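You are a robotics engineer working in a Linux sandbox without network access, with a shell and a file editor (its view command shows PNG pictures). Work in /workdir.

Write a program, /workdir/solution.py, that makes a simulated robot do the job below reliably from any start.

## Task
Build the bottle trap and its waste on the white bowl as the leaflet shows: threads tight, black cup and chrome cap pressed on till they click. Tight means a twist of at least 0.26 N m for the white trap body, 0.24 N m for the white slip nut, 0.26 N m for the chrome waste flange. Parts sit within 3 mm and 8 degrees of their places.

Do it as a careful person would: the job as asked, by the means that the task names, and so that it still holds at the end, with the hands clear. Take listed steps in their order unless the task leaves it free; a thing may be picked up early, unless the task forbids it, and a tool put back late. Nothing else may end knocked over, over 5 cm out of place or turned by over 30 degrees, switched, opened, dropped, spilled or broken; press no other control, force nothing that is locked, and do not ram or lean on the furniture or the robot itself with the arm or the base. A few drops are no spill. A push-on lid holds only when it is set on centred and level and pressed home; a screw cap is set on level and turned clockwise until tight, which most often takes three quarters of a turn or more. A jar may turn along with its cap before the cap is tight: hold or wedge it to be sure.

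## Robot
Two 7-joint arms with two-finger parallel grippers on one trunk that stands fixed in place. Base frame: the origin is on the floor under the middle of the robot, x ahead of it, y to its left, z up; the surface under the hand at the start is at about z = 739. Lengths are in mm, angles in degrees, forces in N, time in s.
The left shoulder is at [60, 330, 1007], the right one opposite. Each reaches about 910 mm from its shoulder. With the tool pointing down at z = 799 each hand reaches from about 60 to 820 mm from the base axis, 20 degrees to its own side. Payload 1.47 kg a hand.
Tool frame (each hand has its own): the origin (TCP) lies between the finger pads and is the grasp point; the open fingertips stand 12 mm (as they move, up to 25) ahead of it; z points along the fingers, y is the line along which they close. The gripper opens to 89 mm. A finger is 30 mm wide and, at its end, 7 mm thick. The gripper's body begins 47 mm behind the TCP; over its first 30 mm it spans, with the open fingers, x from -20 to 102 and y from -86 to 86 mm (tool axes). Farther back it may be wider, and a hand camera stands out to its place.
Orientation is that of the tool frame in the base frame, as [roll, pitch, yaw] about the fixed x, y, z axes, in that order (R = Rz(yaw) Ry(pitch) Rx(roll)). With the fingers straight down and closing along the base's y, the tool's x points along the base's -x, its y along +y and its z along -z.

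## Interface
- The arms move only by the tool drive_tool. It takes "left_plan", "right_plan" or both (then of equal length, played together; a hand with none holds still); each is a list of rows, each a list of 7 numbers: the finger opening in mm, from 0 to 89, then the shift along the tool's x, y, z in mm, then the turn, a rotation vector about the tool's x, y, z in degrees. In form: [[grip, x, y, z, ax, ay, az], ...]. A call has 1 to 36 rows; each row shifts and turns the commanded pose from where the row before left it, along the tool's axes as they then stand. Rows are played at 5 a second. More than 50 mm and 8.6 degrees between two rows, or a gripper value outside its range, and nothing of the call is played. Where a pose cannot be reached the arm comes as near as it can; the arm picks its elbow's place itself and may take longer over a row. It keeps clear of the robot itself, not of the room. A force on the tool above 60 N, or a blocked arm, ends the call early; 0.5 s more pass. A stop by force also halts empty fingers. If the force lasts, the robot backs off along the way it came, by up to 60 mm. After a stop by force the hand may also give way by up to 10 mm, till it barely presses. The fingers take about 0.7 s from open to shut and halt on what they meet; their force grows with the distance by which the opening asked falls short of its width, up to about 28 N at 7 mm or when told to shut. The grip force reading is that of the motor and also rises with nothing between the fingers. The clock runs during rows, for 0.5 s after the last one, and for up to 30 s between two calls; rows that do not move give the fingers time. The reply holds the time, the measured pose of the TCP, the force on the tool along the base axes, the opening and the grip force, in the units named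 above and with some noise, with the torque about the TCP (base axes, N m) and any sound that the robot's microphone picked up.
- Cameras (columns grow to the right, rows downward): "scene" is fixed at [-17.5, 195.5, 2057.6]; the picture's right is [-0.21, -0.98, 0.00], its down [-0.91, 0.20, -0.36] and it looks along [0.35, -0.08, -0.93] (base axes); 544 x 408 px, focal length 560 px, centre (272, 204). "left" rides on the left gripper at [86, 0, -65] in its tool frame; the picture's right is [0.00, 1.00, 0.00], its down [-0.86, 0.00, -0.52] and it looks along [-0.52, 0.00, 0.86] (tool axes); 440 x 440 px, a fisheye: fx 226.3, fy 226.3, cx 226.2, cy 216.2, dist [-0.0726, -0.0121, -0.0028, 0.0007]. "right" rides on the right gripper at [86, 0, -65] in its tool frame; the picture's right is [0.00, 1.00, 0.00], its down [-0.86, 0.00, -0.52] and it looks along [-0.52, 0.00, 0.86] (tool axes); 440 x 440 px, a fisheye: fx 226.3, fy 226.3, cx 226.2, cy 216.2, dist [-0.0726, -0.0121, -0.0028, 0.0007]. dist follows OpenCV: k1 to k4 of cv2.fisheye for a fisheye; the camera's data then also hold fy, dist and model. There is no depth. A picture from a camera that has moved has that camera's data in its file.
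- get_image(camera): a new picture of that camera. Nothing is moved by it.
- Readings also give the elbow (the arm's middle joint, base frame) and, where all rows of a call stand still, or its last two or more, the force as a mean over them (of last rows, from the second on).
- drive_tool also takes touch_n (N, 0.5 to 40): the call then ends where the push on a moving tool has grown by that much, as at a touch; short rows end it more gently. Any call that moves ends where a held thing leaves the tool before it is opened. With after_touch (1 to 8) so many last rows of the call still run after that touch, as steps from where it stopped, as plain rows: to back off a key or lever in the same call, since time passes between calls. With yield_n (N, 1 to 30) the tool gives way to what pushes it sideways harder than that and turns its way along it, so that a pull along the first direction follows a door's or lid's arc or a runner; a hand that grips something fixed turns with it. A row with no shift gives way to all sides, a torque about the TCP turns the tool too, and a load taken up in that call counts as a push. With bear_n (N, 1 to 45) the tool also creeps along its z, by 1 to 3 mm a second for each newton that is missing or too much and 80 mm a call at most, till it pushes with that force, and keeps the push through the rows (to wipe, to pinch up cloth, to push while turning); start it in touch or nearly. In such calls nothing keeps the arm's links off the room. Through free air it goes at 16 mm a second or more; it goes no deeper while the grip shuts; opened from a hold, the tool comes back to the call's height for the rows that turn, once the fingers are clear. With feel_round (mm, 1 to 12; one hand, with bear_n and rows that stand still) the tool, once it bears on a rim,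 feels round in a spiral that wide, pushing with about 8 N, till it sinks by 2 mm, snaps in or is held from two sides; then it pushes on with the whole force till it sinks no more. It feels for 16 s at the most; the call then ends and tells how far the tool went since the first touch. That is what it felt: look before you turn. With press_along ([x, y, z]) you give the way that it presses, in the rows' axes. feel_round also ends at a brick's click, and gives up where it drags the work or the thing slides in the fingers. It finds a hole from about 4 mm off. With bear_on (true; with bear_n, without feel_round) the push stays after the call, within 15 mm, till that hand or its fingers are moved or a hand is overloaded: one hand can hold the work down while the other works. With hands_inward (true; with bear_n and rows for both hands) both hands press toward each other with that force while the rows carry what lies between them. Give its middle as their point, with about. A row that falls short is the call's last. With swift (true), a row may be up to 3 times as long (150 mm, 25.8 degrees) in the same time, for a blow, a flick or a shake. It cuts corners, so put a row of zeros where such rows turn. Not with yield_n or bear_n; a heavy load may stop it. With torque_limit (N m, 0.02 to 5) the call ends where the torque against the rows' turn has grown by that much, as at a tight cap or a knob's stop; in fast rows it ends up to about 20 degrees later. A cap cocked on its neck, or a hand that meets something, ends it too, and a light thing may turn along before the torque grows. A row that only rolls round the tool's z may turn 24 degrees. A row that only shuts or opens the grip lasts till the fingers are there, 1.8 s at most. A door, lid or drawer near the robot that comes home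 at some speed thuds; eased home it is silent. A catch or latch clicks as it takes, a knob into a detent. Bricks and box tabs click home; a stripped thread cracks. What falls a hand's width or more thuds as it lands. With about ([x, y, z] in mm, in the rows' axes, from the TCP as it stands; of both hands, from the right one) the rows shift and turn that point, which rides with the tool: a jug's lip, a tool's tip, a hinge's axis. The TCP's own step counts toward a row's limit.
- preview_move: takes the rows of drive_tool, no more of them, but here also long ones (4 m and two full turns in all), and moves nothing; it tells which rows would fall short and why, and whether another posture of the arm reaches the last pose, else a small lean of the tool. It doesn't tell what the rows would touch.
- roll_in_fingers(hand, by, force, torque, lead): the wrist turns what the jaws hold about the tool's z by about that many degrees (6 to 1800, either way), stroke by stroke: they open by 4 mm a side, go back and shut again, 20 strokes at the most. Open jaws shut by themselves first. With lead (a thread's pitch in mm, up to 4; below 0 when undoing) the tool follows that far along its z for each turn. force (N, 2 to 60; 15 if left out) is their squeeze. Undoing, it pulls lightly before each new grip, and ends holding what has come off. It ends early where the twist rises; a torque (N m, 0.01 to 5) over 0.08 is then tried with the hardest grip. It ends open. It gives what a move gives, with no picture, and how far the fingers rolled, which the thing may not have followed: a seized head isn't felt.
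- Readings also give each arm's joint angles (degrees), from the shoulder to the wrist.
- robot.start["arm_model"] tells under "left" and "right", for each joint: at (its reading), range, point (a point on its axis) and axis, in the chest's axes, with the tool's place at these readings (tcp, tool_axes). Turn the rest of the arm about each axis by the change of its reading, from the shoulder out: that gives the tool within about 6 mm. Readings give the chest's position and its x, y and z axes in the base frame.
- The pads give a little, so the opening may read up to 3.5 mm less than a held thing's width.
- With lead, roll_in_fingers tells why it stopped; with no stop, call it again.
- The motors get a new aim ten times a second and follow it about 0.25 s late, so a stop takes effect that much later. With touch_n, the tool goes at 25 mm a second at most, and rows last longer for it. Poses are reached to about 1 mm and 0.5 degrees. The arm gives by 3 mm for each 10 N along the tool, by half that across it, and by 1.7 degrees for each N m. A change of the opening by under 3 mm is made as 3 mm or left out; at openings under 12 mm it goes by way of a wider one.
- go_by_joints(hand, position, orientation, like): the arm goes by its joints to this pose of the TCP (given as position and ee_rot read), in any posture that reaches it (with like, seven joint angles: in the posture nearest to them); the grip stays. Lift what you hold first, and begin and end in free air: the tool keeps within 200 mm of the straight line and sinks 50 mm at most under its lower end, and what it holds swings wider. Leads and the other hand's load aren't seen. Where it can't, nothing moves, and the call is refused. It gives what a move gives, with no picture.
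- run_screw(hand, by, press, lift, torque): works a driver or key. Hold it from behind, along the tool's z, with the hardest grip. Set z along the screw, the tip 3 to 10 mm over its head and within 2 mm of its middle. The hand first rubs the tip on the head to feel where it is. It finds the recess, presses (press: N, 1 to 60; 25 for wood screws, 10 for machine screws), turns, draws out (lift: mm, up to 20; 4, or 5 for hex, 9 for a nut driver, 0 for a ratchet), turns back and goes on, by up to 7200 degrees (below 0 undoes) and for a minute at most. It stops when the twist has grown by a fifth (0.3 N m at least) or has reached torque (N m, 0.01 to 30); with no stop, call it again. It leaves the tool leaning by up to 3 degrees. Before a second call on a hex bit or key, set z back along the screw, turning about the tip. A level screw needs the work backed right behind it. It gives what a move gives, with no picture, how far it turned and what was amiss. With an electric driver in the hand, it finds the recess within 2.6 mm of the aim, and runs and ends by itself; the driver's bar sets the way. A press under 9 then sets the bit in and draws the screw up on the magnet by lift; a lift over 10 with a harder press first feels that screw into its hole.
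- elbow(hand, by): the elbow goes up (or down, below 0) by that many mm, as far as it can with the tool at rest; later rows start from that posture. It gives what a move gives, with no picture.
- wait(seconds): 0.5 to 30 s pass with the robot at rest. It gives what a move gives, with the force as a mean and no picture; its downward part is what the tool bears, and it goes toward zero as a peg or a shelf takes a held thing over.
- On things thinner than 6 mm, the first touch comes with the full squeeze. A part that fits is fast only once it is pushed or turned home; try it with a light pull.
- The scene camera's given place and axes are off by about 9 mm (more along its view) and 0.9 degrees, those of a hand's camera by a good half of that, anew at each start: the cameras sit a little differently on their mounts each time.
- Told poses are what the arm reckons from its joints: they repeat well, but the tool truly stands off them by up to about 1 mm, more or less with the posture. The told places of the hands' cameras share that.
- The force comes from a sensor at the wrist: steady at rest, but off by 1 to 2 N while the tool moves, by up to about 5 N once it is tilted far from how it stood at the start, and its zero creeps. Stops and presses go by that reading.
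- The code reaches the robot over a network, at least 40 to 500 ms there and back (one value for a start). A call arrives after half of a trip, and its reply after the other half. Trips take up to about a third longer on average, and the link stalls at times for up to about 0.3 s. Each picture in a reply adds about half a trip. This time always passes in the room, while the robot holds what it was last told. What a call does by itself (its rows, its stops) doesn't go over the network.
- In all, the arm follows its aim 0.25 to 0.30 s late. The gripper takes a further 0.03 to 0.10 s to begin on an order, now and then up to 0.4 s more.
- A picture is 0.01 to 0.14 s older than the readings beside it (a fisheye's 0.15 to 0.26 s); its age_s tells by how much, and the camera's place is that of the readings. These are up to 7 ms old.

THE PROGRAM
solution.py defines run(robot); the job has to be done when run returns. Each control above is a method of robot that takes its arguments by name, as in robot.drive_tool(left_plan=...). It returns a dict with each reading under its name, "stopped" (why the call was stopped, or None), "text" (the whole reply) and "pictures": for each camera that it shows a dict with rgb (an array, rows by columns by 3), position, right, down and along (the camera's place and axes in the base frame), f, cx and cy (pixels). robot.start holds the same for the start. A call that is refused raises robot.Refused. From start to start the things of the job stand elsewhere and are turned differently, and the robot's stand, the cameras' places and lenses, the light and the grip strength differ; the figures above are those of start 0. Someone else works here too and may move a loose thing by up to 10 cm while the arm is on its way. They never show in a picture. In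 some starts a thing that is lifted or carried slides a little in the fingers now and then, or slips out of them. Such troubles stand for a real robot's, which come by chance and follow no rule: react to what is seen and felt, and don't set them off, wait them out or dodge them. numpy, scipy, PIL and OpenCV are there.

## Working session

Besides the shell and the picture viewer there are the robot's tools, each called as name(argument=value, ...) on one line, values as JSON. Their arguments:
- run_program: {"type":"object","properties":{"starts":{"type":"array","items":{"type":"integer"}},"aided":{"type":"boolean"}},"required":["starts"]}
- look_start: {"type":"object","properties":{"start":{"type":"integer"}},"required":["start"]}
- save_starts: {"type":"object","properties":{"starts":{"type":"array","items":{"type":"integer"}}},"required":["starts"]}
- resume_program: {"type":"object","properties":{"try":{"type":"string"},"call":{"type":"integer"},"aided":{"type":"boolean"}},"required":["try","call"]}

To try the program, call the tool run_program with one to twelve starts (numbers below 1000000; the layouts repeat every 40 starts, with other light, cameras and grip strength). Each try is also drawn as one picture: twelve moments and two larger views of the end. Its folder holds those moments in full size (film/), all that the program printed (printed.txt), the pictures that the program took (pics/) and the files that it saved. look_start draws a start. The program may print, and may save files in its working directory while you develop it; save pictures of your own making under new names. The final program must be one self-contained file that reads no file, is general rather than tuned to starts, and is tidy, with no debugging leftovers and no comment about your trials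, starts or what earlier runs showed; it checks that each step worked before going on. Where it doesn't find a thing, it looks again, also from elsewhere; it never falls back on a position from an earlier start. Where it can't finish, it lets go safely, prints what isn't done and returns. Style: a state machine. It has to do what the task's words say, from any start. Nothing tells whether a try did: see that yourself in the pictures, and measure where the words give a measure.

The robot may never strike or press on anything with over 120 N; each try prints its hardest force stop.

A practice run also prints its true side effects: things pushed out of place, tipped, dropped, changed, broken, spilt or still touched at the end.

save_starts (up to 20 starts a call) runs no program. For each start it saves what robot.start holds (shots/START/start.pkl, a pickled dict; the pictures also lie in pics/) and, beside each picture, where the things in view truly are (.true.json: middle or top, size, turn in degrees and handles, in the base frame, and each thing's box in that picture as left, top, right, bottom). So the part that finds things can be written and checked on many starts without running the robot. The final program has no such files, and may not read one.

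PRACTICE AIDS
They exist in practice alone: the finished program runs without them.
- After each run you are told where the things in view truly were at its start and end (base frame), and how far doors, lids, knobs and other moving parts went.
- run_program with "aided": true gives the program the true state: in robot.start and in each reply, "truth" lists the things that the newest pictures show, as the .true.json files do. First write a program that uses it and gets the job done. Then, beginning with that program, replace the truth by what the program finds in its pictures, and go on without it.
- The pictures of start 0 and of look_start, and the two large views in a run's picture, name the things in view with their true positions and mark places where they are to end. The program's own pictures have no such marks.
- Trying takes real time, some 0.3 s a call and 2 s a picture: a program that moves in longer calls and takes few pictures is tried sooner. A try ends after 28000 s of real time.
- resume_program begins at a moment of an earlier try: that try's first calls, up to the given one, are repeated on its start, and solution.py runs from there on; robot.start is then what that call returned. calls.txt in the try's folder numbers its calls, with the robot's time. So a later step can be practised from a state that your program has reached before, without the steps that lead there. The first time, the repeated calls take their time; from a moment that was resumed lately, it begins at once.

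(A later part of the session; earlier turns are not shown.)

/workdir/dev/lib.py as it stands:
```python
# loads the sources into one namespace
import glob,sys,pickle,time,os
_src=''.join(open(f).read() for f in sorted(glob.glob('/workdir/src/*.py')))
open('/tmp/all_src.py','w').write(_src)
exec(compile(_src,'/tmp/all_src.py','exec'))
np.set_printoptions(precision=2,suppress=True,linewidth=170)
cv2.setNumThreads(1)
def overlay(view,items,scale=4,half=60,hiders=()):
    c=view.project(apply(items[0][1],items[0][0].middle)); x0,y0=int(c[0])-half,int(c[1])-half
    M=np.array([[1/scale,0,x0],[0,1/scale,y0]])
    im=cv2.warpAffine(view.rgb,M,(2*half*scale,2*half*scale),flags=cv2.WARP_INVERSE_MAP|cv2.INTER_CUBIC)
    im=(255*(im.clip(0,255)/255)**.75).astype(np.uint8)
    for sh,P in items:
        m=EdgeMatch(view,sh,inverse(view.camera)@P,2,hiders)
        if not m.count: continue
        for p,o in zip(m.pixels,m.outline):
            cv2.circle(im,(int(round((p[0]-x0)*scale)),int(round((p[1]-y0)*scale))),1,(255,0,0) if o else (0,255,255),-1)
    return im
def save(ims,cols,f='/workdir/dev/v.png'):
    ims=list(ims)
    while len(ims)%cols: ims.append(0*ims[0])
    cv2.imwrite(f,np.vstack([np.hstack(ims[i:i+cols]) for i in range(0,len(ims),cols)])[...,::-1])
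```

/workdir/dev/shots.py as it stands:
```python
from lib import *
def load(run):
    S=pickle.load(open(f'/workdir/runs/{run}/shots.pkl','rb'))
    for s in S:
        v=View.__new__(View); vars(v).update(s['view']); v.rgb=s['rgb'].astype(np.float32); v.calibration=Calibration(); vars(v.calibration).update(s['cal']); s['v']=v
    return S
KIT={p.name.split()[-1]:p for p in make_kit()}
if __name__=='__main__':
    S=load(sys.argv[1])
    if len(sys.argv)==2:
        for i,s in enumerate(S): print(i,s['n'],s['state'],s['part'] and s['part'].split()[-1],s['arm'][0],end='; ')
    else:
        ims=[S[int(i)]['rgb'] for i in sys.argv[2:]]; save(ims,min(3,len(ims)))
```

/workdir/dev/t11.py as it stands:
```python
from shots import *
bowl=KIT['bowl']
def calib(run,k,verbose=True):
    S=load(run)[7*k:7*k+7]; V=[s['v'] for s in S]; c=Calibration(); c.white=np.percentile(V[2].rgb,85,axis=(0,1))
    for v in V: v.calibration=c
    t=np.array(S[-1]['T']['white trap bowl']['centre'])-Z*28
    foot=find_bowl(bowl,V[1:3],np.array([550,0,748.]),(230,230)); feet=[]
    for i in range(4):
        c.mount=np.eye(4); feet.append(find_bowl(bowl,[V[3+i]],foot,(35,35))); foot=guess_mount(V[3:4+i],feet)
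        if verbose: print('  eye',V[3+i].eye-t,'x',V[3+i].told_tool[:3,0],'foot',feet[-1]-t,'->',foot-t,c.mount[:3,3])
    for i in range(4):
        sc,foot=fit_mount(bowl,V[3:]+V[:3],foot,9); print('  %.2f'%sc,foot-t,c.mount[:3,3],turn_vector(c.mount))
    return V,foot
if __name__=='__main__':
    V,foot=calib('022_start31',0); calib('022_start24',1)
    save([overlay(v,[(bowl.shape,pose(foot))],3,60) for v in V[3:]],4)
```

```bash
cd /workdir && awk '/== set_on seal/,/== check seal/' runs/024_start9/log.txt | grep -v "fit " | cut -c1-150 | grep -v "go<" | head -50;  awk '/== set_on body/,/== recover body 293/' runs/024_start9/log.txt | grep -v "fit " | cut -c1-170 | grep -v "go<"| head -60
```

```text
== set_on seal 131 206s real 357
   support 0.74 [ 0.5 -0.2 -0. ] true [451.0, -87.0, 784.0] z-0 yaw-91 t0 err [ 0.6 -0.4  0.5] t0.0 yaw-0
    . 137 213s r set_on<run 3 [451.1 -87.5 842.5] F [ 0.2 -0.1 -0.1] Tz 0.01 g 18.4  j3=0
    . 138 214s r lower<set_on 3 [450.7 -88.  836.9] F [ 0.  -0.2  0.3] Tz 0.00 g 18.4  j3=0 stopped in row 3 (right hand): TOUCH
    . 139 216s r bear<set_on 3 [450.9 -87.4 836.2] F [-1.2 -1.  15.3] Tz 0.05 g 18.4  j3=0
    . 140 217s r bear<set_on 3 [450.6 -87.7 835.8] F [ 0.1  0.  -0.3] Tz 0.00 g 18.8  j3=0
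    . 141 218s r set_grip<let_go 1 [450.9 -87.6 836.2] F [ 0.1  0.1 -0.1] Tz 0.00 g 0.0  j3=0
    . 142 219s r back_out<let_go 3 [450.4 -87.9 872.5] F [ 0.1  0.1 -0.1] Tz 0.00 g 0.0  j3=0
== press seal 142 219s real 386
    . 143 221s r set_grip<go 1 [450.5 -87.8 872.4] F [ 0.2  0.1 -0.1] Tz 0.01 g 38.8  j3=0
    . 146 224s r press_home<press 1 [451.2 -87.8 866.9] F [0.2 0.2 0.1] Tz 0.01 g 38.8  j3=0
    . 147 227s r press_home<press 11 [451.3 -87.5 842.5] F [0.4 0.2 0.5] Tz 0.01 g 38.8  j3=0 stopped in row 11 (right hand): TOUCH
    . 148 228s r bear<press_home 2 [451.1 -87.7 842.1] F [ 0.5 -0.1 10.4] Tz 0.01 g 39.5  j3=1
    . 149 229s r bear<press_home 2 [449.2 -89.3 835.5] F [ 1.1 -0.9  8.6] Tz 0.01 g 39.1  j3=1
    . 150 231s r bear<press_home 2 [449.9 -89.2 835.6] F [-3.  -4.  21.9] Tz 0.00 g 36.5  j3=1
    . 151 232s r bear<press_home 4 [450.4 -88.7 836.2] F [-0.5 -1.2  3.4] Tz 0.01 g 35.1  j3=1
    . 152 233s r back_out<press_home 3 [451.1 -87.3 860.7] F [0.  0.3 0.4] Tz 0.01 g 39.1  j3=1 stopped in row 3 (right hand): the held thing left the
    . 153 234s r back_out<press_home 1 [451.  -87.2 871.3] F [0.1 0.1 0.1] Tz 0.00 g 39.1  j3=1
   pressed seal -2.9 clicks 0
PRESS: the green bowl seal stands -2.9 mm off its place
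== recover seal 153 234s real 422
== inspect seal 153 234s real 422
== press seal 159 240s real 431
    . 162 244s r press_home<press 1 [451.2 -87.5 866.3] F [ 0.3  0.2 -0.1] Tz 0.01 g 39.1  j3=4
    . 163 247s r press_home<press 11 [451.4 -86.9 842.3] F [ 0.2 -0.1  0.8] Tz 0.00 g 39.1  j3=4 stopped in row 11 (right hand): TOUCH
    . 164 248s r bear<press_home 2 [450.6 -88.  839.4] F [2.3 0.2 6.2] Tz 0.01 g 39.5  j3=4
    . 165 249s r bear<press_home 1 [449.1 -89.2 835.5] F [ 0.2 -1.6  6.2] Tz 0.00 g 39.5  j3=4
    . 166 250s r bear<press_home 1 [449.5 -88.3 835.1] F [-1.5 -2.  11.8] Tz 0.00 g 39.5  j3=4
    . 167 252s r bear<press_home 2 [449.7 -87.9 835.6] F [-1.6 -1.9 20.7] Tz 0.01 g 35.5  j3=4
    . 168 253s r bear<press_home 4 [450.5 -87.5 836.4] F [-0.4 -0.6  2.6] Tz 0.01 g 34.8  j3=4
    . 169 254s r back_out<press_home 3 [450.8 -87.5 863.4] F [0.2 0.  0.2] Tz -0.01 g 38.8  j3=4 stopped in row 3 (right hand): the held thing left th
    . 170 255s r back_out<press_home 1 [450.5 -87.3 871.5] F [ 0.3  0.1 -0.2] Tz 0.00 g 38.8  j3=5
   pressed seal -3.0 clicks 0
PRESS: the green bowl seal stands -3.0 mm off its place
== recover seal 170 255s real 480
== inspect seal 170 255s real 480
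== press seal 176 262s real 489
    . 179 267s r press_home<press 1 [451.1 -87.2 866.6] F [0.6 0.2 0. ] Tz 0.01 g 38.8  j3=5
    . 180 270s r press_home<press 11 [451.5 -87.  842.5] F [0.2 0.  0.9] Tz 0.00 g 38.8  j3=1 stopped in row 11 (right hand): TOUCH
    . 181 271s r bear<press_home 2 [451.  -87.3 841.8] F [1.  1.2 9.9] Tz 0.00 g 39.1  j3=1
    . 182 272s r bear<press_home 2 [451.2 -87.1 841.4] F [ 0.8  0.6 16.8] Tz 0.01 g 40.1  j3=1
    . 183 273s r bear<press_home 2 [450.9 -86.9 840.1] F [ 0.7  0.6 25.3] Tz 0.00 g 40.9  j3=1
    . 184 275s r bear<press_home 3 [450.9 -87.1 838. ] F [ 1.  -0.1 33.9] Tz 0.00 g 40.9  j3=1
    . 185 277s r bear<press_home 7 [450.8 -87.6 838.9] F [0.4 0.3 2.8] Tz 0.01 g 38.0  j3=1 stopped in row 7 (right hand): the held thing left the too
    . 186 278s r bear<press_home 1 [450.6 -87.5 838.9] F [0.6 0.2 2.3] Tz 0.02 g 38.0  j3=1
    . 187 279s r back_out<press_home 3 [450.8 -87.5 871.2] F [ 0.5  0.1 -0.1] Tz 0.01 g 37.6  j3=1
   pressed seal -0.2 clicks 0
== check seal 187 279s real 534
== set_on body 233 351s real 644
   support 0.00 [0. 0. 0.] true [450.0, -88.0, 810.0] z50 yaw132 t0 err [ 0.7 -0.5  1. ] t0.0 yaw0
    . 240 363s l set_on<run 2 [456.9 -78.  900. ] F [0.9 0.  0.5] Tz -0.15 g 41.2  j3=3
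    . 241 365s l lower<set_on 5 [456.8 -77.9 894.6] F [ 0.8 -0.2  0.2] Tz -0.17 g 41.2  j3=1 stopped in row 5 (left hand): TOUCH
    . 242 366s l lower<set_on 3 [456.6 -77.6 894. ] F [ 0.6  0.5 -0.2] Tz -0.17 g 41.2  j3=1 stopped in row 3 (left hand): TOUCH
    . 243 367s l lower<set_on 2 [457.6 -77.3 896.5] F [-0.5  1.2  0.4] Tz -0.16 g 41.2  j3=2
    . 244 368s l lower<set_on 4 [457.7 -77.  888.2] F [-0.1  1.3  3.5] Tz -0.16 g 41.2  j3=2
    . 245 369s l set_grip<let_go 1 [457.3 -78.  886.9] F [ 0.7 -0.2  1. ] Tz -0.14 g 62.3  j3=2
    . 246 371s l back_out<let_go 3 [457.8 -77.2 923.9] F [ 0.8 -0.5  0.9] Tz -0.19 g 62.3  j3=2
== screw body 246 371s real 687
    . 249 378s r set_grip<go 1 [ 358.8 -439.7 1087.2] F [-0.1 -0.1 -0.1] Tz 0.00 g 53.6  j3=-0
   wrench right 0 -292.2773328281707 -4.2773328281706995
    . 251 384s r reach_in<descend 10 [450.1 -88.6 896.7] F [0.1 0.  0.1] Tz 0.00 g 53.6  j3=9
    . 252 388s r roll<go_round 13 [450.  -88.9 897. ] F [ 0.1  0.  -0.1] Tz -0.01 g 53.6  j3=4
   twist -0.01 turned 0
    . 253 390s r set_grip<bear 1 [450.1 -89.  897.1] F [ 0.3  0.  -0.2] Tz 0.00 g 42.0  j3=4
    . 254 391s r bear<turn 5 [450.9 -88.5 896.2] F [ 0.6 -0.9 21.7] Tz 0.00 g 42.0  j3=4
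    . 255 394s r turn<screw_body 10 [451.  -88.1 893.4] F [ 2.5  1.2 16.1] Tz -0.12 g 41.6  j3=7
    . 256 395s r bear<turn 1 [450.9 -87.9 893.4] F [ 3.2  0.8 13.3] Tz -0.01 g 41.6  j3=7
    . 257 396s r turn<run_on 10 [450.5 -87.8 893.7] F [0.6 0.4 0.5] Tz -0.01 g 41.6  j3=6 stopped in row 4 (right hand): the torque grew by the amount asked
    . 258 397s r bear<turn 3 [450.6 -88.2 893.3] F [ 2.4  0.9 14.1] Tz 0.00 g 41.6  j3=6
    . 259 400s r turn<run_on 8 [450.6 -87.9 893.5] F [ 1.9  2.3 13.9] Tz -0.11 g 41.6  j3=9
    . 260 401s r bear<release 4 [450.3 -89.2 895.7] F [ 0.3  0.2 -0.2] Tz 0.00 g 41.6  j3=9
    . 261 402s r set_grip<release 1 [450.6 -88.8 896.8] F [ 0.2  0.1 -0.2] Tz -0.01 g 54.0  j3=9
SCREW: the thread of the white trap body has jammed
== recover body 261 402s real 769
    . 262 404s r back_out<recover 4 [450.4 -89.3 943.3] F [ 0.4  0.1 -0.3] Tz 0.00 g 54.0  j3=9
== inspect body 262 404s real 771
   outlet 0.68 yaw 71 true [456.0, -75.0, 849.0] z51 yaw69 t0 bowl yaw-21 t0 body yaw69
== screw body 268 410s real 779
   wrench right 0 -292.2773328281707 -4.2773328281706995
    . 270 420s r reach_in<descend 10 [450.  -88.3 896.8] F [ 0.2  0.  -0.5] Tz 0.01 g 54.0  j3=10
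    . 271 423s r roll<go_round 13 [450.2 -88.5 897.1] F [ 0.4  0.  -0.3] Tz 0.00 g 54.0  j3=5
   twist 0.00 turned 0
    . 272 425s r set_grip<bear 1 [450.1 -88.3 897.1] F [ 0.4  0.  -0.3] Tz 0.00 g 42.0  j3=5
    . 273 427s r bear<turn 5 [450.6 -88.4 895.9] F [ 0.1 -0.1 21.5] Tz -0.01 g 42.0  j3=5
    . 274 434s r turn<screw_body 36 [450.1 -88.4 893.6] F [ 0.5  1.7 16.7] Tz -0.08 g 42.0  j3=16
    . 275 437s r bear<release 5 [450.2 -88.6 897.8] F [ 0.3 -0.2 -0.4] Tz 0.00 g 42.0  j3=16
    . 276 439s r set_grip<release 1 [450.1 -88.5 896.4] F [ 0.3 -0.1 -0.3] Tz 0.00 g 54.0  j3=16
    . 277 442s r roll<go_round 13 [450.6 -88.5 896.3] F [ 0.5  0.  -0.3] Tz 0.00 g 54.0  j3=10
   twist 0.00 turned 0
    . 278 443s r set_grip<bear 1 [450.2 -88.6 896.4] F [ 0.1 -0.1 -0.2] Tz 0.01 g 41.6  j3=10
    . 279 445s r bear<turn 5 [450.4 -88.  895.7] F [ 0.3 -0.8 20.9] Tz 0.05 g 41.6  j3=10
    . 280 446s r turn<screw_body 4 [450.4 -88.3 893.6] F [ 1.1  0.2 17.2] Tz -0.07 g 41.2  j3=11
    . 281 448s r bear<release 5 [449.7 -88.9 896.3] F [ 0.4 -0.1 -0.4] Tz 0.00 g 41.2  j3=11
    . 282 449s r set_grip<release 1 [449.8 -88.7 896.4] F [ 0.2 -0.1 -0.5] Tz 0.00 g 53.6  j3=11
    . 283 452s r roll<go_round 12 [449.7 -88.2 896.8] F [ 0.3 -0.4 -0.5] Tz 0.01 g 53.6  j3=18
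   twist 0.01 turned 0
    . 284 454s r set_grip<bear 1 [449.7 -88.2 896.9] F [ 0.5  0.  -0.4] Tz 0.00 g 42.0  j3=18
    . 285 455s r bear<turn 4 [450.4 -87.7 896.5] F [-0.6  0.1 19.4] Tz -0.02 g 42.0  j3=18
    . 286 456s r turn<run_on 36 [450.2 -87.6 896.5] F [ 0.1 -0.2 -0.3] Tz 0.00 g 42.0  j3=18 stopped in row 2 (right hand): the torque grew by the amount asked
    . 287 457s r set_grip<release 1 [450.2 -87.6 896.3] F [ 0.2 -0.2 -0.5] Tz 0.00 g 54.0  j3=18
    . 288 461s r roll<go_round 13 [450.1 -87.3 896.3] F [ 0.3 -0.1 -0.4] Tz 0.00 g 54.0  j3=10
   twist -0.01 turned 1
    . 289 462s r set_grip<bear 1 [450.2 -87.2 896.6] F [ 0.4 -0.2 -0.4] Tz 0.00 g 41.6  j3=10
    . 290 464s r bear<turn 4 [450.7 -87.5 896.2] F [-0.2  0.2 18.7] Tz 0.00 g 41.6  j3=10
    . 291 466s r turn<run_on 6 [450.6 -88.9 893.9] F [ 0.   0.  15.8] Tz -0.12 g 41.2  j3=12
    . 292 467s r bear<release 4 [450.4 -88.6 895.5] F [ 0.4  0.  -0.5] Tz 0.00 g 41.2  j3=12
    . 293 468s r set_grip<release 1 [450.5 -88.4 896.7] F [ 0.2 -0.1 -0.5] Tz 0.00 g 53.6  j3=12
SCREW: the thread of the white trap body has jammed
```

```bash
cd /workdir && for n in 1 22 36 0 3; do echo "--- $n"; awk '/== set_on body/,/== aim|== recover/' runs/024_start$n/log.txt | grep -v "fit " | cut -c1-150 | grep -E "lower<|turn<|bear<turn|descend|==" | head -14; done; grep -v "^    \." runs/024_start9/log.txt | grep -E "outlet|SCREW|RESULT" | cut -c1-150; cat runs/024_start9/printed.txt | head; ls runs/024_start9
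```

```text
--- 1
== set_on body 175 310s real 481
    . 184 328s l lower<set_on 5 [526.   97.1 884.3] F [ 0.4 -0.1 -1.2] Tz 0.02 g 41.2  j3=3 stopped in row 5 (left hand): TOUCH
== screw body 186 331s real 516
    . 191 343s l reach_in<descend 10 [534.7  87.3 887.5] F [ 0.5 -0.2 -0.9] Tz -0.01 g 54.5  j3=-0
    . 194 350s l bear<turn 5 [535.   87.6 887.2] F [-0.1  0.2 21. ] Tz -0.01 g 42.0  j3=39
    . 195 356s l turn<screw_body 24 [535.2  88.8 884.3] F [ 3.5 -0.2 13.6] Tz -0.17 g 41.2  j3=11
    . 196 357s l bear<turn 1 [535.   88.6 884.2] F [ 2.6  0.7 12.9] Tz -0.03 g 41.2  j3=11
    . 197 364s l turn<run_on 24 [534.   88.  882.7] F [ 1.1  0.  14.8] Tz 0.02 g 41.2  j3=37
    . 202 374s l bear<turn 4 [534.7  87.7 885.5] F [ 0.3  0.5 17.6] Tz 0.00 g 41.6  j3=-2
    . 203 384s l turn<run_on 36 [535.3  88.  883.3] F [ 0.1  0.  18.6] Tz 0.03 g 41.6  j3=41
    . 208 394s l bear<turn 4 [535.   87.8 884.2] F [ 1.   0.1 17.9] Tz -0.01 g 42.0  j3=-0
    . 209 403s l turn<run_on 36 [534.9  87.9 882. ] F [ 0.7 -0.2 19.9] Tz 0.03 g 42.0  j3=42
    . 214 413s l bear<turn 4 [535.2  87.8 881.9] F [ 0.2 -0.3 17.9] Tz -0.01 g 42.0  j3=1
    . 215 424s l turn<run_on 36 [535.4  87.2 879.6] F [ 0.   0.8 20.6] Tz 0.02 g 42.0  j3=46
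--- 22
== set_on body 233 347s real 574
    . 241 360s l lower<set_on 5 [483.8 -87.6 896.4] F [-3.  -1.   1.1] Tz -0.15 g 41.6  j3=2 stopped in row 5 (left hand): TOUCH
== screw body 243 362s real 604
    . 250 377s r reach_in<descend 10 [492.5 -78.2 898.6] F [ 0.3  0.2 -0.2] Tz 0.01 g 54.0  j3=1
    . 253 383s r bear<turn 5 [493.  -78.2 898.3] F [-0.1 -0.3 21.3] Tz 0.02 g 41.2  j3=-22
    . 254 391s r turn<screw_body 36 [492.4 -77.9 898.2] F [-0.5  1.2 19.8] Tz -0.27 g 41.2  j3=4
    . 259 400s r bear<turn 5 [492.9 -78.4 898.4] F [-1.7 -1.  23.1] Tz 0.03 g 41.6  j3=-19
    . 260 401s r turn<screw_body 1 [492.8 -79.2 898.4] F [ 0.1 -0.1 22.1] Tz -0.18 g 41.6  j3=-19
    . 265 410s r bear<turn 4 [492.7 -78.1 898.8] F [-1.1 -0.2 19.2] Tz 0.03 g 41.2  j3=4
    . 266 417s r turn<run_on 36 [492.9 -78.3 896.7] F [-0.1 -0.4 20.1] Tz 0.04 g 41.2  j3=-21
    . 271 426s r bear<turn 4 [492.6 -78.  896.7] F [-0.9  0.2 19.1] Tz 0.01 g 41.6  j3=2
    . 272 434s r turn<run_on 36 [492.8 -78.3 894.4] F [-1.3 -1.  20.4] Tz 0.05 g 41.6  j3=-24
    . 277 442s r bear<turn 4 [492.9 -78.  894.6] F [-1.2  0.3 19.4] Tz 0.03 g 41.9  j3=2
    . 278 450s r turn<run_on 36 [492.7 -78.1 892.8] F [-0.1 -0.7 19.6] Tz 0.04 g 41.9  j3=-27
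--- 36
== set_on body 177 325s real 524
    . 184 341s l lower<set_on 5 [570.   11.1 882.5] F [ 0.9 -1.6  3.8] Tz 0.07 g 41.2  j3=1
== screw body 186 344s real 553
    . 191 359s r reach_in<descend 10 [577.9  -2.4 890. ] F [ 0.1 -0.2 -0.3] Tz 0.00 g 53.6  j3=2
    . 194 366s r bear<turn 5 [577.3  -2.4 887. ] F [ 0.6 -0.1 18. ] Tz 0.02 g 41.2  j3=-48
    . 195 368s r turn<screw_body 2 [577.6  -2.5 887. ] F [ 0.6  0.  17.7] Tz -0.12 g 41.2  j3=-45
    . 200 378s r bear<turn 5 [577.2  -2.  887.7] F [ 0.9  0.8 16.3] Tz -0.08 g 41.6  j3=3
    . 201 386s r turn<run_on 36 [577.8  -2.7 885.7] F [ 1.   1.3 17.4] Tz 0.02 g 41.6  j3=-49
    . 206 399s r bear<turn 5 [577.8  -2.1 885.7] F [ 0.7  0.1 15.4] Tz 0.01 g 41.2  j3=1
    . 207 407s r turn<run_on 36 [577.7  -3.1 883.9] F [ 1.1  1.4 16. ] Tz 0.03 g 41.2  j3=-49
    . 212 418s r bear<turn 5 [577.4  -2.1 883.1] F [ 0.6  0.3 15.3] Tz 0.01 g 41.2  j3=2
    . 213 426s r turn<run_on 36 [577.5  -3.1 881. ] F [ 0.2  0.5 16.9] Tz 0.01 g 41.2  j3=-52
    . 218 437s r bear<turn 5 [577.3  -1.6 881.4] F [ 1.1  1.1 15.1] Tz 0.04 g 41.2  j3=-1
    . 219 443s r turn<run_on 25 [577.8  -1.8 880.1] F [ 2.2  0.8 16. ] Tz 0.03 g 41.2  j3=-36
--- 0
== set_on body 177 289s real 485
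    . 189 309s l lower<set_on 5 [532.6 113.3 891.7] F [-0.7  0.1  0.3] Tz 0.10 g 40.8  j3=3 stopped in row 5 (left hand): TOUCH
== screw body 191 312s real 523
    . 196 322s l reach_in<descend 10 [539.5 106.2 889.5] F [-0.7  0.   0.2] Tz 0.01 g 54.3  j3=2
    . 199 329s l bear<turn 5 [539.6 106.2 887.2] F [ 0.3  0.2 18.9] Tz 0.00 g 42.0  j3=38
    . 200 335s l turn<screw_body 24 [539.2 106.6 885.9] F [-0.7 -0.2 15.9] Tz -0.10 g 41.6  j3=10
    . 201 336s l bear<turn 1 [539.2 106.6 886. ] F [-0.3 -0.6 12.9] Tz -0.01 g 41.6  j3=10
    . 202 342s l turn<run_on 24 [538.6 106.3 884.4] F [-0.7  0.4 14.3] Tz 0.02 g 41.6  j3=36
    . 207 351s l bear<turn 4 [539.2 106.  887.6] F [-1.2  0.7 18.7] Tz 0.00 g 42.0  j3=-2
    . 208 360s l turn<run_on 36 [539.1 106.2 884.1] F [ 0.3 -0.6 16.7] Tz 0.02 g 42.0  j3=39
    . 213 369s l bear<turn 4 [539.8 106.1 886.3] F [-1.1  0.6 18.7] Tz -0.01 g 42.0  j3=0
    . 214 378s l turn<run_on 36 [539.2 105.7 881.8] F [-0.9  0.5 17.6] Tz 0.03 g 41.6  j3=41
    . 219 387s l bear<turn 4 [539.8 106.7 883.8] F [-0.6  0.4 18.4] Tz 0.01 g 41.2  j3=1
    . 220 395s l turn<run_on 36 [539.9 106.  881.9] F [-1.   0.8 20.6] Tz 0.02 g 41.2  j3=45
--- 3
== set_on body 175 300s real 500
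    . 182 315s l lower<set_on 5 [661.1  55.4 882.9] F [-1.6  0.1  2.8] Tz 0.02 g 41.3  j3=-2
== screw body 184 318s real 533
    . 190 330s l reach_in<descend 10 [670.2  65.9 893.1] F [-0.1  0.   0.4] Tz 0.00 g 54.2  j3=-1
    . 193 337s l bear<turn 5 [669.7  65.6 889.5] F [ 0.5  0.1 19.2] Tz 0.01 g 41.6  j3=47
    . 194 339s l turn<screw_body 9 [670.2  65.5 889.4] F [ 0.7 -0.8 18.5] Tz -0.13 g 41.3  j3=35
    . 195 340s l bear<turn 1 [670.1  65.4 889.4] F [ 1.2 -0.8 16. ] Tz -0.01 g 41.3  j3=35
    . 196 343s l turn<run_on 9 [669.6  66.1 888.9] F [ 0.1  0.7 17.1] Tz 0.04 g 41.3  j3=47
    . 201 354s l bear<turn 5 [670.8  66.1 889.4] F [ 1.3 -0.4 15.5] Tz 0.04 g 41.3  j3=-1
    . 202 362s l turn<run_on 36 [669.3  65.6 887.3] F [ 2.  -0.9 16. ] Tz 0.04 g 41.3  j3=47
    . 207 372s l bear<turn 5 [670.4  66.2 889.6] F [ 1.   0.3 16.9] Tz 0.05 g 41.6  j3=-1
    . 208 380s l turn<run_on 36 [669.5  66.  886.2] F [ 0.4  0.4 17.5] Tz 0.02 g 41.6  j3=48
    . 213 390s l bear<turn 5 [670.5  66.1 887. ] F [ 1.   0.4 17.1] Tz 0.04 g 41.6  j3=-0
    . 214 398s l turn<run_on 36 [669.9  66.1 883.7] F [ 2.1  0.6 16.8] Tz 0.04 g 41.6  j3=50
SCREW: the thread of the white trap body has jammed
   outlet 0.68 yaw 71 true [456.0, -75.0, 849.0] z51 yaw69 t0 bowl yaw-21 t0 body yaw69
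SCREW: the thread of the white trap body has jammed
   outlet 0.64 yaw 59 true [458.0, -76.0, 849.0] z51 yaw58 t0 bowl yaw6 t0 body yaw58
SCREW: the thread of the white trap body has jammed
   outlet 0.63 yaw 75 true [454.0, -75.0, 849.0] z51 yaw76 t0 bowl yaw35 t0 body yaw76
RESULT setbacks built 1 t=583 real=1234 press(seal)@153: the green bowl seal stands -2.9 mm off its place | press(seal)@170: the green bowl seal stand
setbacks built 1 t=583 real=1234 press(seal)@153: the green bowl seal stands -2.9 mm off its place | press(seal)@170: the green bowl seal stands -3.0 mm off its place | screw(body)@261: the thread of the white trap body has jammed | screw(body)@293: the thread of the white trap body has jammed | screw(body)@318: the thread of the white trap body has jammed | screw(body)@350: the thread of the white trap body has jammed
calls.txt
film
film.png
log.txt
pics
printed.txt
shots.pkl
solution.py
```

```bash
cd /workdir && awk '/== locate body/,/== inspect body/' runs/024_start13/log.txt | cut -c1-170 | grep -v "go<" | head -60
```

```text
== locate body 161 278s real 441
   refine body 0.85 true [579.0, 269.0, 778.0] z-15 yaw-119 t93 err [0.1 0.8 0.1] t92.4 yaw-119 bowl yaw-87 t0 body yaw-119
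   fit is_at body 0.86 moved [ 0.1 -0.1 -0. ] true [579.0, 269.0, 778.0] z-15 yaw-119 t93 err [0.1 0.8 0.1] t92.4 yaw-119 bowl yaw-87 t0 body yaw-119
== grasp body 169 293s real 463
    . 170 296s l set_grip<go 1 [586.  281.9 907.3] F [-0.3  0.   0.1] Tz 0.00 g 62.0  j3=1
   fit is_at body 0.85 moved [-0.4  0.4  0. ] true [579.0, 269.0, 778.0] z-15 yaw-119 t93 err [-0.4  1.3  0.1] t92.4 yaw-119 bowl yaw-87 t0 body yaw-119
   refine body 0.82 true [579.0, 269.0, 778.0] z-15 yaw-119 t93 err [-0.1  1.   0.2] t92.4 yaw-119 bowl yaw-87 t0 body yaw-119
    . 174 303s l reach_in<grasp 10 [551.5 303.3 792. ] F [-0.4  0.3  0.1] Tz 0.00 g 62.0  j3=1
    . 175 305s l set_grip<grasp 1 [551.1 303.3 791.8] F [-0.5  0.3  0. ] Tz 0.00 g 41.7  j3=1
    . 176 307s l back_out<grasp 4 [550.5 303.2 840.3] F [-0.5  0.1 -0.5] Tz 0.00 g 42.5  j3=0
   fit see_load body 0.30 moved [ 0.4 -0.2  0.2] true [566.0, 272.0, 796.0] z-21 yaw-144 t59 err [12.8 -2.  30.8] t92.7 yaw-119 bowl yaw-87 t0 body yaw-144
   fit see_load body 0.31 moved [ 0.7 -0.1  1. ] true [566.0, 272.0, 796.0] z-21 yaw-144 t59 err [13.  -2.  31.9] t92.4 yaw-119 bowl yaw-87 t0 body yaw-144
   fit see_load body 0.32 moved [ 1.  -0.2  0.5] true [566.0, 272.0, 796.0] z-21 yaw-144 t59 err [13.3 -2.1 31.8] t91.8 yaw-119 bowl yaw-87 t0 body yaw-144
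   load left lean -86 State.SET_ON
== set_on body 178 308s real 490
   fit see_load body 0.29 moved [-0.1 -0.2 -0.1] true [507.0, -72.0, 885.0] z66 yaw-61 t35 err [ 17.3  26.9 -13.6] t0.1 yaw-45 bowl yaw-87 t0 body yaw-61
   fit see_load body 0.29 moved [-0.5 -0.6 -0. ] true [507.0, -72.0, 885.0] z66 yaw-61 t35 err [ 17.   26.4 -13.6] t0.2 yaw-45 bowl yaw-87 t0 body yaw-61
   fit see_load body 0.27 moved [-1.2 -1.3 -0. ] true [507.0, -72.0, 885.0] z66 yaw-61 t35 err [ 16.4  25.7 -13.6] t0.2 yaw-45 bowl yaw-87 t0 body yaw-61
   support 0.71 [ 0.9 -0.1 -0.2] true [512.0, -36.0, 809.0] z49 yaw-42 t0 err [2.6 0.1 0.1] t0.0 yaw-0
    . 184 319s l set_on<run 2 [520.6 -25.  900.2] F [ 0.7  0.1 -1.3] Tz -0.06 g 42.5  j3=2
    . 185 321s l lower<set_on 5 [520.1 -25.2 887.4] F [-0.4 -0.5  1.7] Tz 0.00 g 42.5  j3=3
    . 186 322s l set_grip<let_go 1 [521.3 -24.7 885.8] F [ 0.4  0.2 -0.5] Tz -0.02 g 62.4  j3=2
    . 187 323s l back_out<let_go 3 [520.6 -25.2 924.4] F [ 0.5  0.2 -0.6] Tz -0.04 g 62.4  j3=3
== screw body 187 323s real 523
    . 190 329s r set_grip<go 1 [ 359.  -440.2 1086.7] F [-0.5 -0.3  0.1] Tz -0.03 g 53.8  j3=-1
   wrench right 0 -291.1079229485309 -3.1079229485309554
    . 192 336s r reach_in<descend 10 [514.  -36.7 894.2] F [-0.3 -0.3 -0.1] Tz -0.01 g 53.8  j3=-1
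    . 193 340s r roll<go_round 13 [514.4 -36.6 895.8] F [-0.2 -0.6 -0.3] Tz -0.01 g 53.8  j3=-39
   twist -0.01 turned 0
    . 194 341s r set_grip<bear 1 [514.  -36.1 895.5] F [-0.2 -0.4 -0.3] Tz -0.02 g 0.0  j3=-39
    . 195 343s r set_grip<release 1 [514.  -36.1 895.5] F [-0.3 -0.4 -0.3] Tz -0.02 g 53.8  j3=-39
SCREW: the fingers have missed the white trap body
== recover body 195 343s real 539
    . 196 344s r back_out<recover 4 [513.8 -36.6 942.1] F [-0.3 -0.4 -0.3] Tz -0.02 g 53.8  j3=-42
== inspect body 196 344s real 540
```

```bash
cd /workdir && cat runs/024_start21/log.txt | cut -c1-170 | head -70 | grep -v "set_grip"; grep -v "^    \." runs/024_start21/log.txt | cut -c1-170 | tail -22
```

```text
== calibrate - 0 0s real 0
    . 1 4s l calibrate<run J [ 359.8  440.3 1087.1] F [-0.1  0.1  0.1] Tz -0.01 g 88.9 dq1 j3=-1
    . 2 7s r calibrate<run J [ 360.  -439.8 1087. ] F [ 0.1 -0.4  0. ] Tz 0.00 g 88.9 dq1 j3=-0
    . 3 9s l calibrate_arm<calibrate J [ 510.3  299.6 1049. ] F [-2.7  0.1  0.3] Tz -0.03 g 88.9 dq0 j3=0
    . 7 13s l calibrate_arm<calibrate J [ 509.6   99.7 1048.7] F [-2.9  0.   0.1] Tz -0.02 g 0.0 dq1 j3=1
    . 10 17s l calibrate_arm<calibrate J [ 510.5  -99.6 1048.7] F [-2.5  0.   0.4] Tz -0.01 g 0.0 dq1 j3=1
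    . 13 21s l go<look_at J [ 356.5 -102.7  914.3] F [0.1 0.2 0. ] Tz 0.00 g 0.0 dq1 j3=1
    . 16 26s l go<look_at J [348.  -91.9 842.2] F [0.2 0.1 0.1] Tz 0.00 g 0.0 dq3 j3=3
CALIBRATE: the bowl isn't to be seen
== recover - 18 27s real 43
== calibrate - 18 27s real 43
    . 19 30s l calibrate<run J [ 360.   439.9 1087.1] F [ 0.1  0.3 -0.3] Tz 0.00 g 0.0 dq1 j3=-0
    . 20 30s r calibrate<run J [ 360.  -439.8 1087. ] F [ 0.  -0.1  0.3] Tz 0.00 g 88.9 dq1 j3=-0
    . 21 32s l calibrate_arm<calibrate J [ 535.3  249.6 1049.1] F [-2.8  0.1  0.3] Tz -0.02 g 0.0 dq1 j3=1
    . 24 36s l calibrate_arm<calibrate J [ 534.8   50.7 1048.7] F [-2.7  0.3  0.3] Tz -0.03 g 0.0 dq3 j3=3
    . 27 39s l calibrate_arm<calibrate J [ 535.  -150.1 1048.5] F [-2.8 -0.1  0.1] Tz -0.01 g 0.0 dq1 j3=1
    . 30 43s l go<look_at J [619.  -88.1 924.5] F [-0.9  0.6  0.3] Tz -0.01 g 0.0 dq1 j3=1
    . 33 49s l go<look_at J [655.9 -61.5 859.1] F [-1.   0.5  0.3] Tz -0.01 g 0.0 dq1 j3=-1
CALIBRATE: the bowl isn't to be seen
== recover - 35 50s real 84
== calibrate - 35 50s real 84
    . 36 54s l calibrate<run J [ 359.8  439.6 1086.7] F [0.2 0.1 0.1] Tz 0.00 g 0.0 dq1 j3=-0
    . 37 55s r calibrate<run J [ 360.1 -439.7 1086.9] F [ 0.1 -0.1  0. ] Tz 0.00 g 88.9 dq1 j3=-0
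    . 38 57s l calibrate_arm<calibrate J [ 559.5  299.5 1049.1] F [-2.8 -0.2  0.6] Tz 0.00 g 0.0 dq1 j3=1
    . 41 60s l calibrate_arm<calibrate J [ 560.1  100.9 1048.6] F [-2.5  0.2  0.1] Tz -0.02 g 0.0 dq1 j3=-1
    . 44 63s l calibrate_arm<calibrate J [ 560.  -100.1 1049. ] F [-2.9 -0.2 -0.1] Tz -0.01 g 0.0 dq1 j3=1
    . 47 67s l go<look_at J [ 405.5 -168.2  916.9] F [0.  0.1 0. ] Tz 0.00 g 0.0 dq1 j3=1
    . 50 72s l go<look_at J [ 391.5 -187.7  848.4] F [ 0.3 -0.1  0. ] Tz 0.00 g 0.0 dq2 j3=-2
    . 53 76s l go<look_at J [ 390.7 -191.2  846.1] F [0.3 0.3 0. ] Tz 0.00 g 0.0 dq3 j3=3
    . 56 82s l go<look_at J [ 389.1 -193.4  843.3] F [0.  0.3 0.3] Tz 0.00 g 0.0 dq0 j3=0
    . 59 86s l go<look_at J [ 389.5 -192.8  844.4] F [-0.3 -0.3  0. ] Tz 0.01 g 0.0 dq2 j3=2
   mount 0.61 [ 5.4 -1.4 -4.9] [-0.4 -0.1  0.1] true [446.0, 72.0, 784.0] z48 yaw-91 t0 err [ -57.3 -264.2  -44. ] t0.0 yaw0
    . 63 91s l go<approach J [ 388.7 -191.5  819.2] F [0.  0.  0.2] Tz 0.01 g 38.0 dq1 j3=1
    . 65 93s l press_home<calibrate_arm 1 [ 388.6 -192.4  814.7] F [-0.2 -0.1  0.1] Tz 0.00 g 38.0  j3=1
    . 66 95s l press_home<calibrate_arm 15 [ 389.5 -193.2  797.1] F [0.  0.4 0.8] Tz 0.01 g 38.0  j3=1 stopped in row 8 (left hand): TOUCH
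    . 67 96s l bear<press_home 2 [ 388.2 -192.1  796.8] F [ 0.8 -1.6  5.2] Tz 0.00 g 38.4  j3=1
    . 68 97s l bear<press_home 2 [ 388.  -191.9  797. ] F [-0.2  0.6  1.4] Tz 0.01 g 38.0  j3=1
    . 69 98s l back_out<press_home 2 [ 387.9 -191.2  819.5] F [-0.1  0.3  0.1] Tz 0.01 g 38.0  j3=1
   pressed bowl 5.1 clicks 0
   mount 0.60 [ 5.2  1.6 -9.3] [-0.3 -0.  -0.1] true [446.0, 72.0, 784.0] z44 yaw-91 t0 err [ -57.2 -264.2  -38.9] t0.0 yaw0
CALIBRATE: the left camera's views of the bowl don't agree
== recover - 69 98s real 160
== calibrate - 69 98s real 160
    . 70 100s l calibrate<run J [ 526.7  172.1 1000.6] F [0.4 0.3 0. ] Tz 0.00 g 38.0 dq2 j3=-1
    . 71 103s l calibrate<run J [ 361.5  439.3 1087. ] F [0.2 0.2 0.2] Tz 0.01 g 38.0 dq1 j3=-0
    . 72 104s r calibrate<run J [ 360.4 -440.1 1086.9] F [-0.2 -0.1 -0.2] Tz 0.00 g 88.9 dq1 j3=-0
    . 73 106s l calibrate_arm<calibrate J [ 509.8  250.2 1048.6] F [-2.8  0.1  0.2] Tz -0.01 g 38.0 dq1 j3=1
    . 77 110s l calibrate_arm<calibrate J [ 510.1   50.1 1049. ] F [-2.6  0.   0.5] Tz -0.01 g 0.0 dq2 j3=2
    . 80 114s l calibrate_arm<calibrate J [ 509.8 -149.3 1048.8] F [-2.4 -0.1  0.1] Tz 0.00 g 0.0 dq2 j3=2
    . 83 119s l go<look_at J [620.4 -93.  931.5] F [-0.8  0.8  0.2] Tz -0.01 g 0.0 dq1 j3=1
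    . 86 124s l go<look_at J [ 651.5 -127.   854.7] F [-1.9  1.   1. ] Tz 0.01 g 0.0 dq3 j3=2
CALIBRATE: the bowl isn't to be seen
== recover - 88 125s real 195
== calibrate - 88 125s real 195
    . 89 128s l calibrate<run J [ 623.1  245.6 1020.2] F [-1.  -0.1  0.3] Tz 0.01 g 0.0 dq2 j3=-1
    . 90 130s l calibrate<run J [ 359.4  439.7 1086.7] F [0.3 0.3 0.3] Tz 0.01 g 0.0 dq1 j3=-0
    . 91 131s r calibrate<run J [ 360.4 -440.  1087. ] F [-0.4 -0.3 -0.1] Tz 0.00 g 88.9 dq1 j3=-0
    . 92 133s l calibrate_arm<calibrate J [ 534.8  299.3 1049.1] F [-3.   0.2  0.4] Tz -0.02 g 0.0 dq1 j3=1
    . 95 137s l calibrate_arm<calibrate J [ 535.   100.5 1049.2] F [-2.6  0.   0.2] Tz 0.01 g 0.0 dq2 j3=2
    . 98 139s l calibrate_arm<calibrate J [ 534.6 -100.2 1049. ] F [-2.9  0.  -0.2] Tz -0.01 g 0.0 dq2 j3=2
    . 101 144s l go<look_at J [445.   87.6 912. ] F [-0.1 -0.1  0.1] Tz 0.01 g 0.0 dq2 j3=2
    . 104 148s l go<look_at J [446.6  78.1 885. ] F [0.1 0.  0. ] Tz 0.01 g 0.0 dq5 j3=5
    . 107 154s l go<look_at J [446.9  72.3 884.2] F [0.1 0.  0. ] Tz 0.00 g 0.0 dq1 j3=-1
    . 110 159s l go<look_at J [446.5  71.9 884.2] F [ 0.  -0.2  0.2] Tz 0.01 g 0.0 dq5 j3=5
    . 113 163s l go<look_at J [446.5  71.9 884.2] F [0.  0.1 0.1] Tz 0.00 g 0.0 dq10 j3=10
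   mount 0.84 [ 6.4 -0.5 -8.4] [-0.7 -0.4 -0.2] true [446.0, 72.0, 784.0] z8 yaw-91 t0 err [0.3 0.5 0.7] t0.0 yaw0
   fit see_load body 0.73 moved [ 0.1 -0.1  1.2] true [460.0, 75.0, 874.0] z75 yaw16 t0 err [-0.4  0.5  1.1] t0.3 yaw15 bowl yaw-91 t0 body yaw16
   fit see_load body 0.73 moved [ 0.1 -0.1  1.1] true [460.0, 75.0, 874.0] z75 yaw16 t0 err [-0.4  0.5  1.1] t0.3 yaw15 bowl yaw-91 t0 body yaw16
   support 0.00 [0. 0. 0.] true [447.0, 72.0, 811.0] z49 yaw-62 t0 err [-0.6  0.2  0.3] t0.0 yaw-0
== screw body 274 413s real 617
   wrench left 0 2.2949084872301455 290.29490848723015
   twist 0.02 turned 0
   twist -0.01 turned 108
   twist 0.01 turned 396
   twist -0.01 turned 684
   twist 0.01 turned 972
   twist -0.01 turned 1167
   twist 0.00 turned 1170
   twist -0.00 turned 1173
   twist 0.07 turned 1176
   twist 0.26 turned 1179
   twist 0.64 turned 1181
   twist 0.68 turned 1182
SCREW: there is no clear way for the right arm
== recover body 335 544s real 1088
== inspect body 336 547s real 1090
there is no clear way for the right arm
RESULT setbacks built 1 t=547 real=1091 calibrate(-)@18: the bowl isn't to be seen | calibrate(-)@35: the bowl isn't to be seen | calibrate(-)@69: the left camera's views
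```

```bash
cd /workdir/dev && export OMP_NUM_THREADS=1 && python3 shots.py 024_start21 | cut -c1-700; python3 shots.py 024_start21 1 2 6 7 11 12; cat t14.py
```

```text
0 6 calibrate None l; 1 9 calibrate None l; 2 12 calibrate None l; 3 15 calibrate None l; 4 18 calibrate None l; 5 23 calibrate None l; 6 26 calibrate None l; 7 29 calibrate None l; 8 32 calibrate None l; 9 35 calibrate None l; 10 40 calibrate None l; 11 43 calibrate None l; 12 46 calibrate None l; 13 49 calibrate None l; 14 52 calibrate None l; 15 55 calibrate None l; 16 58 calibrate None l; 17 61 calibrate None l; 18 76 calibrate None l; 19 79 calibrate None l; 20 82 calibrate None l; 21 85 calibrate None l; 22 88 calibrate None l; 23 94 calibrate None l; 24 97 calibrate None l; 25 100 calibrate None l; 26 103 calibrate None l; 27 106 calibrate None l; 28 109 calibrate None l; 29 112 calib
from t11 import *
def calib(run,k):
    S=load(run)[7*k:7*k+7]; V=[s['v'] for s in S]; old=V[0].calibration.mount; c=Calibration(); c.white=np.percentile(V[2].rgb,85,axis=(0,1))
    for v in V: v.calibration=c
    t=np.array(S[-1]['T']['white trap bowl']['centre'])-Z*28
    foot=t+[3,-3,2]; feet=[]
    for i in range(4):
        c.mount=np.eye(4); feet.append(find_bowl(bowl,[V[3+i]],foot,(35,35))); foot=guess_mount(V[3:4+i],feet)
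    g=foot-t; t0=time.time()
    sc,foot=fit_mount(bowl,V[3:]+V[:3],foot,9); print(run,k,'guess',g,'%.2f'%sc,foot-t,c.mount[:3,3]-old[:3,3],turn_vector(c.mount)-turn_vector(old),'%.1fs'%(time.time()-t0),np.array([fit_pose(bowl.shape,[v],pose(foot),[0]*6,1,[(HOLDER,pose(foot))])[1] for v in V]))
for r in sys.argv[1:]:
    for k in (0,1): calib('022_start'+r,k)
```

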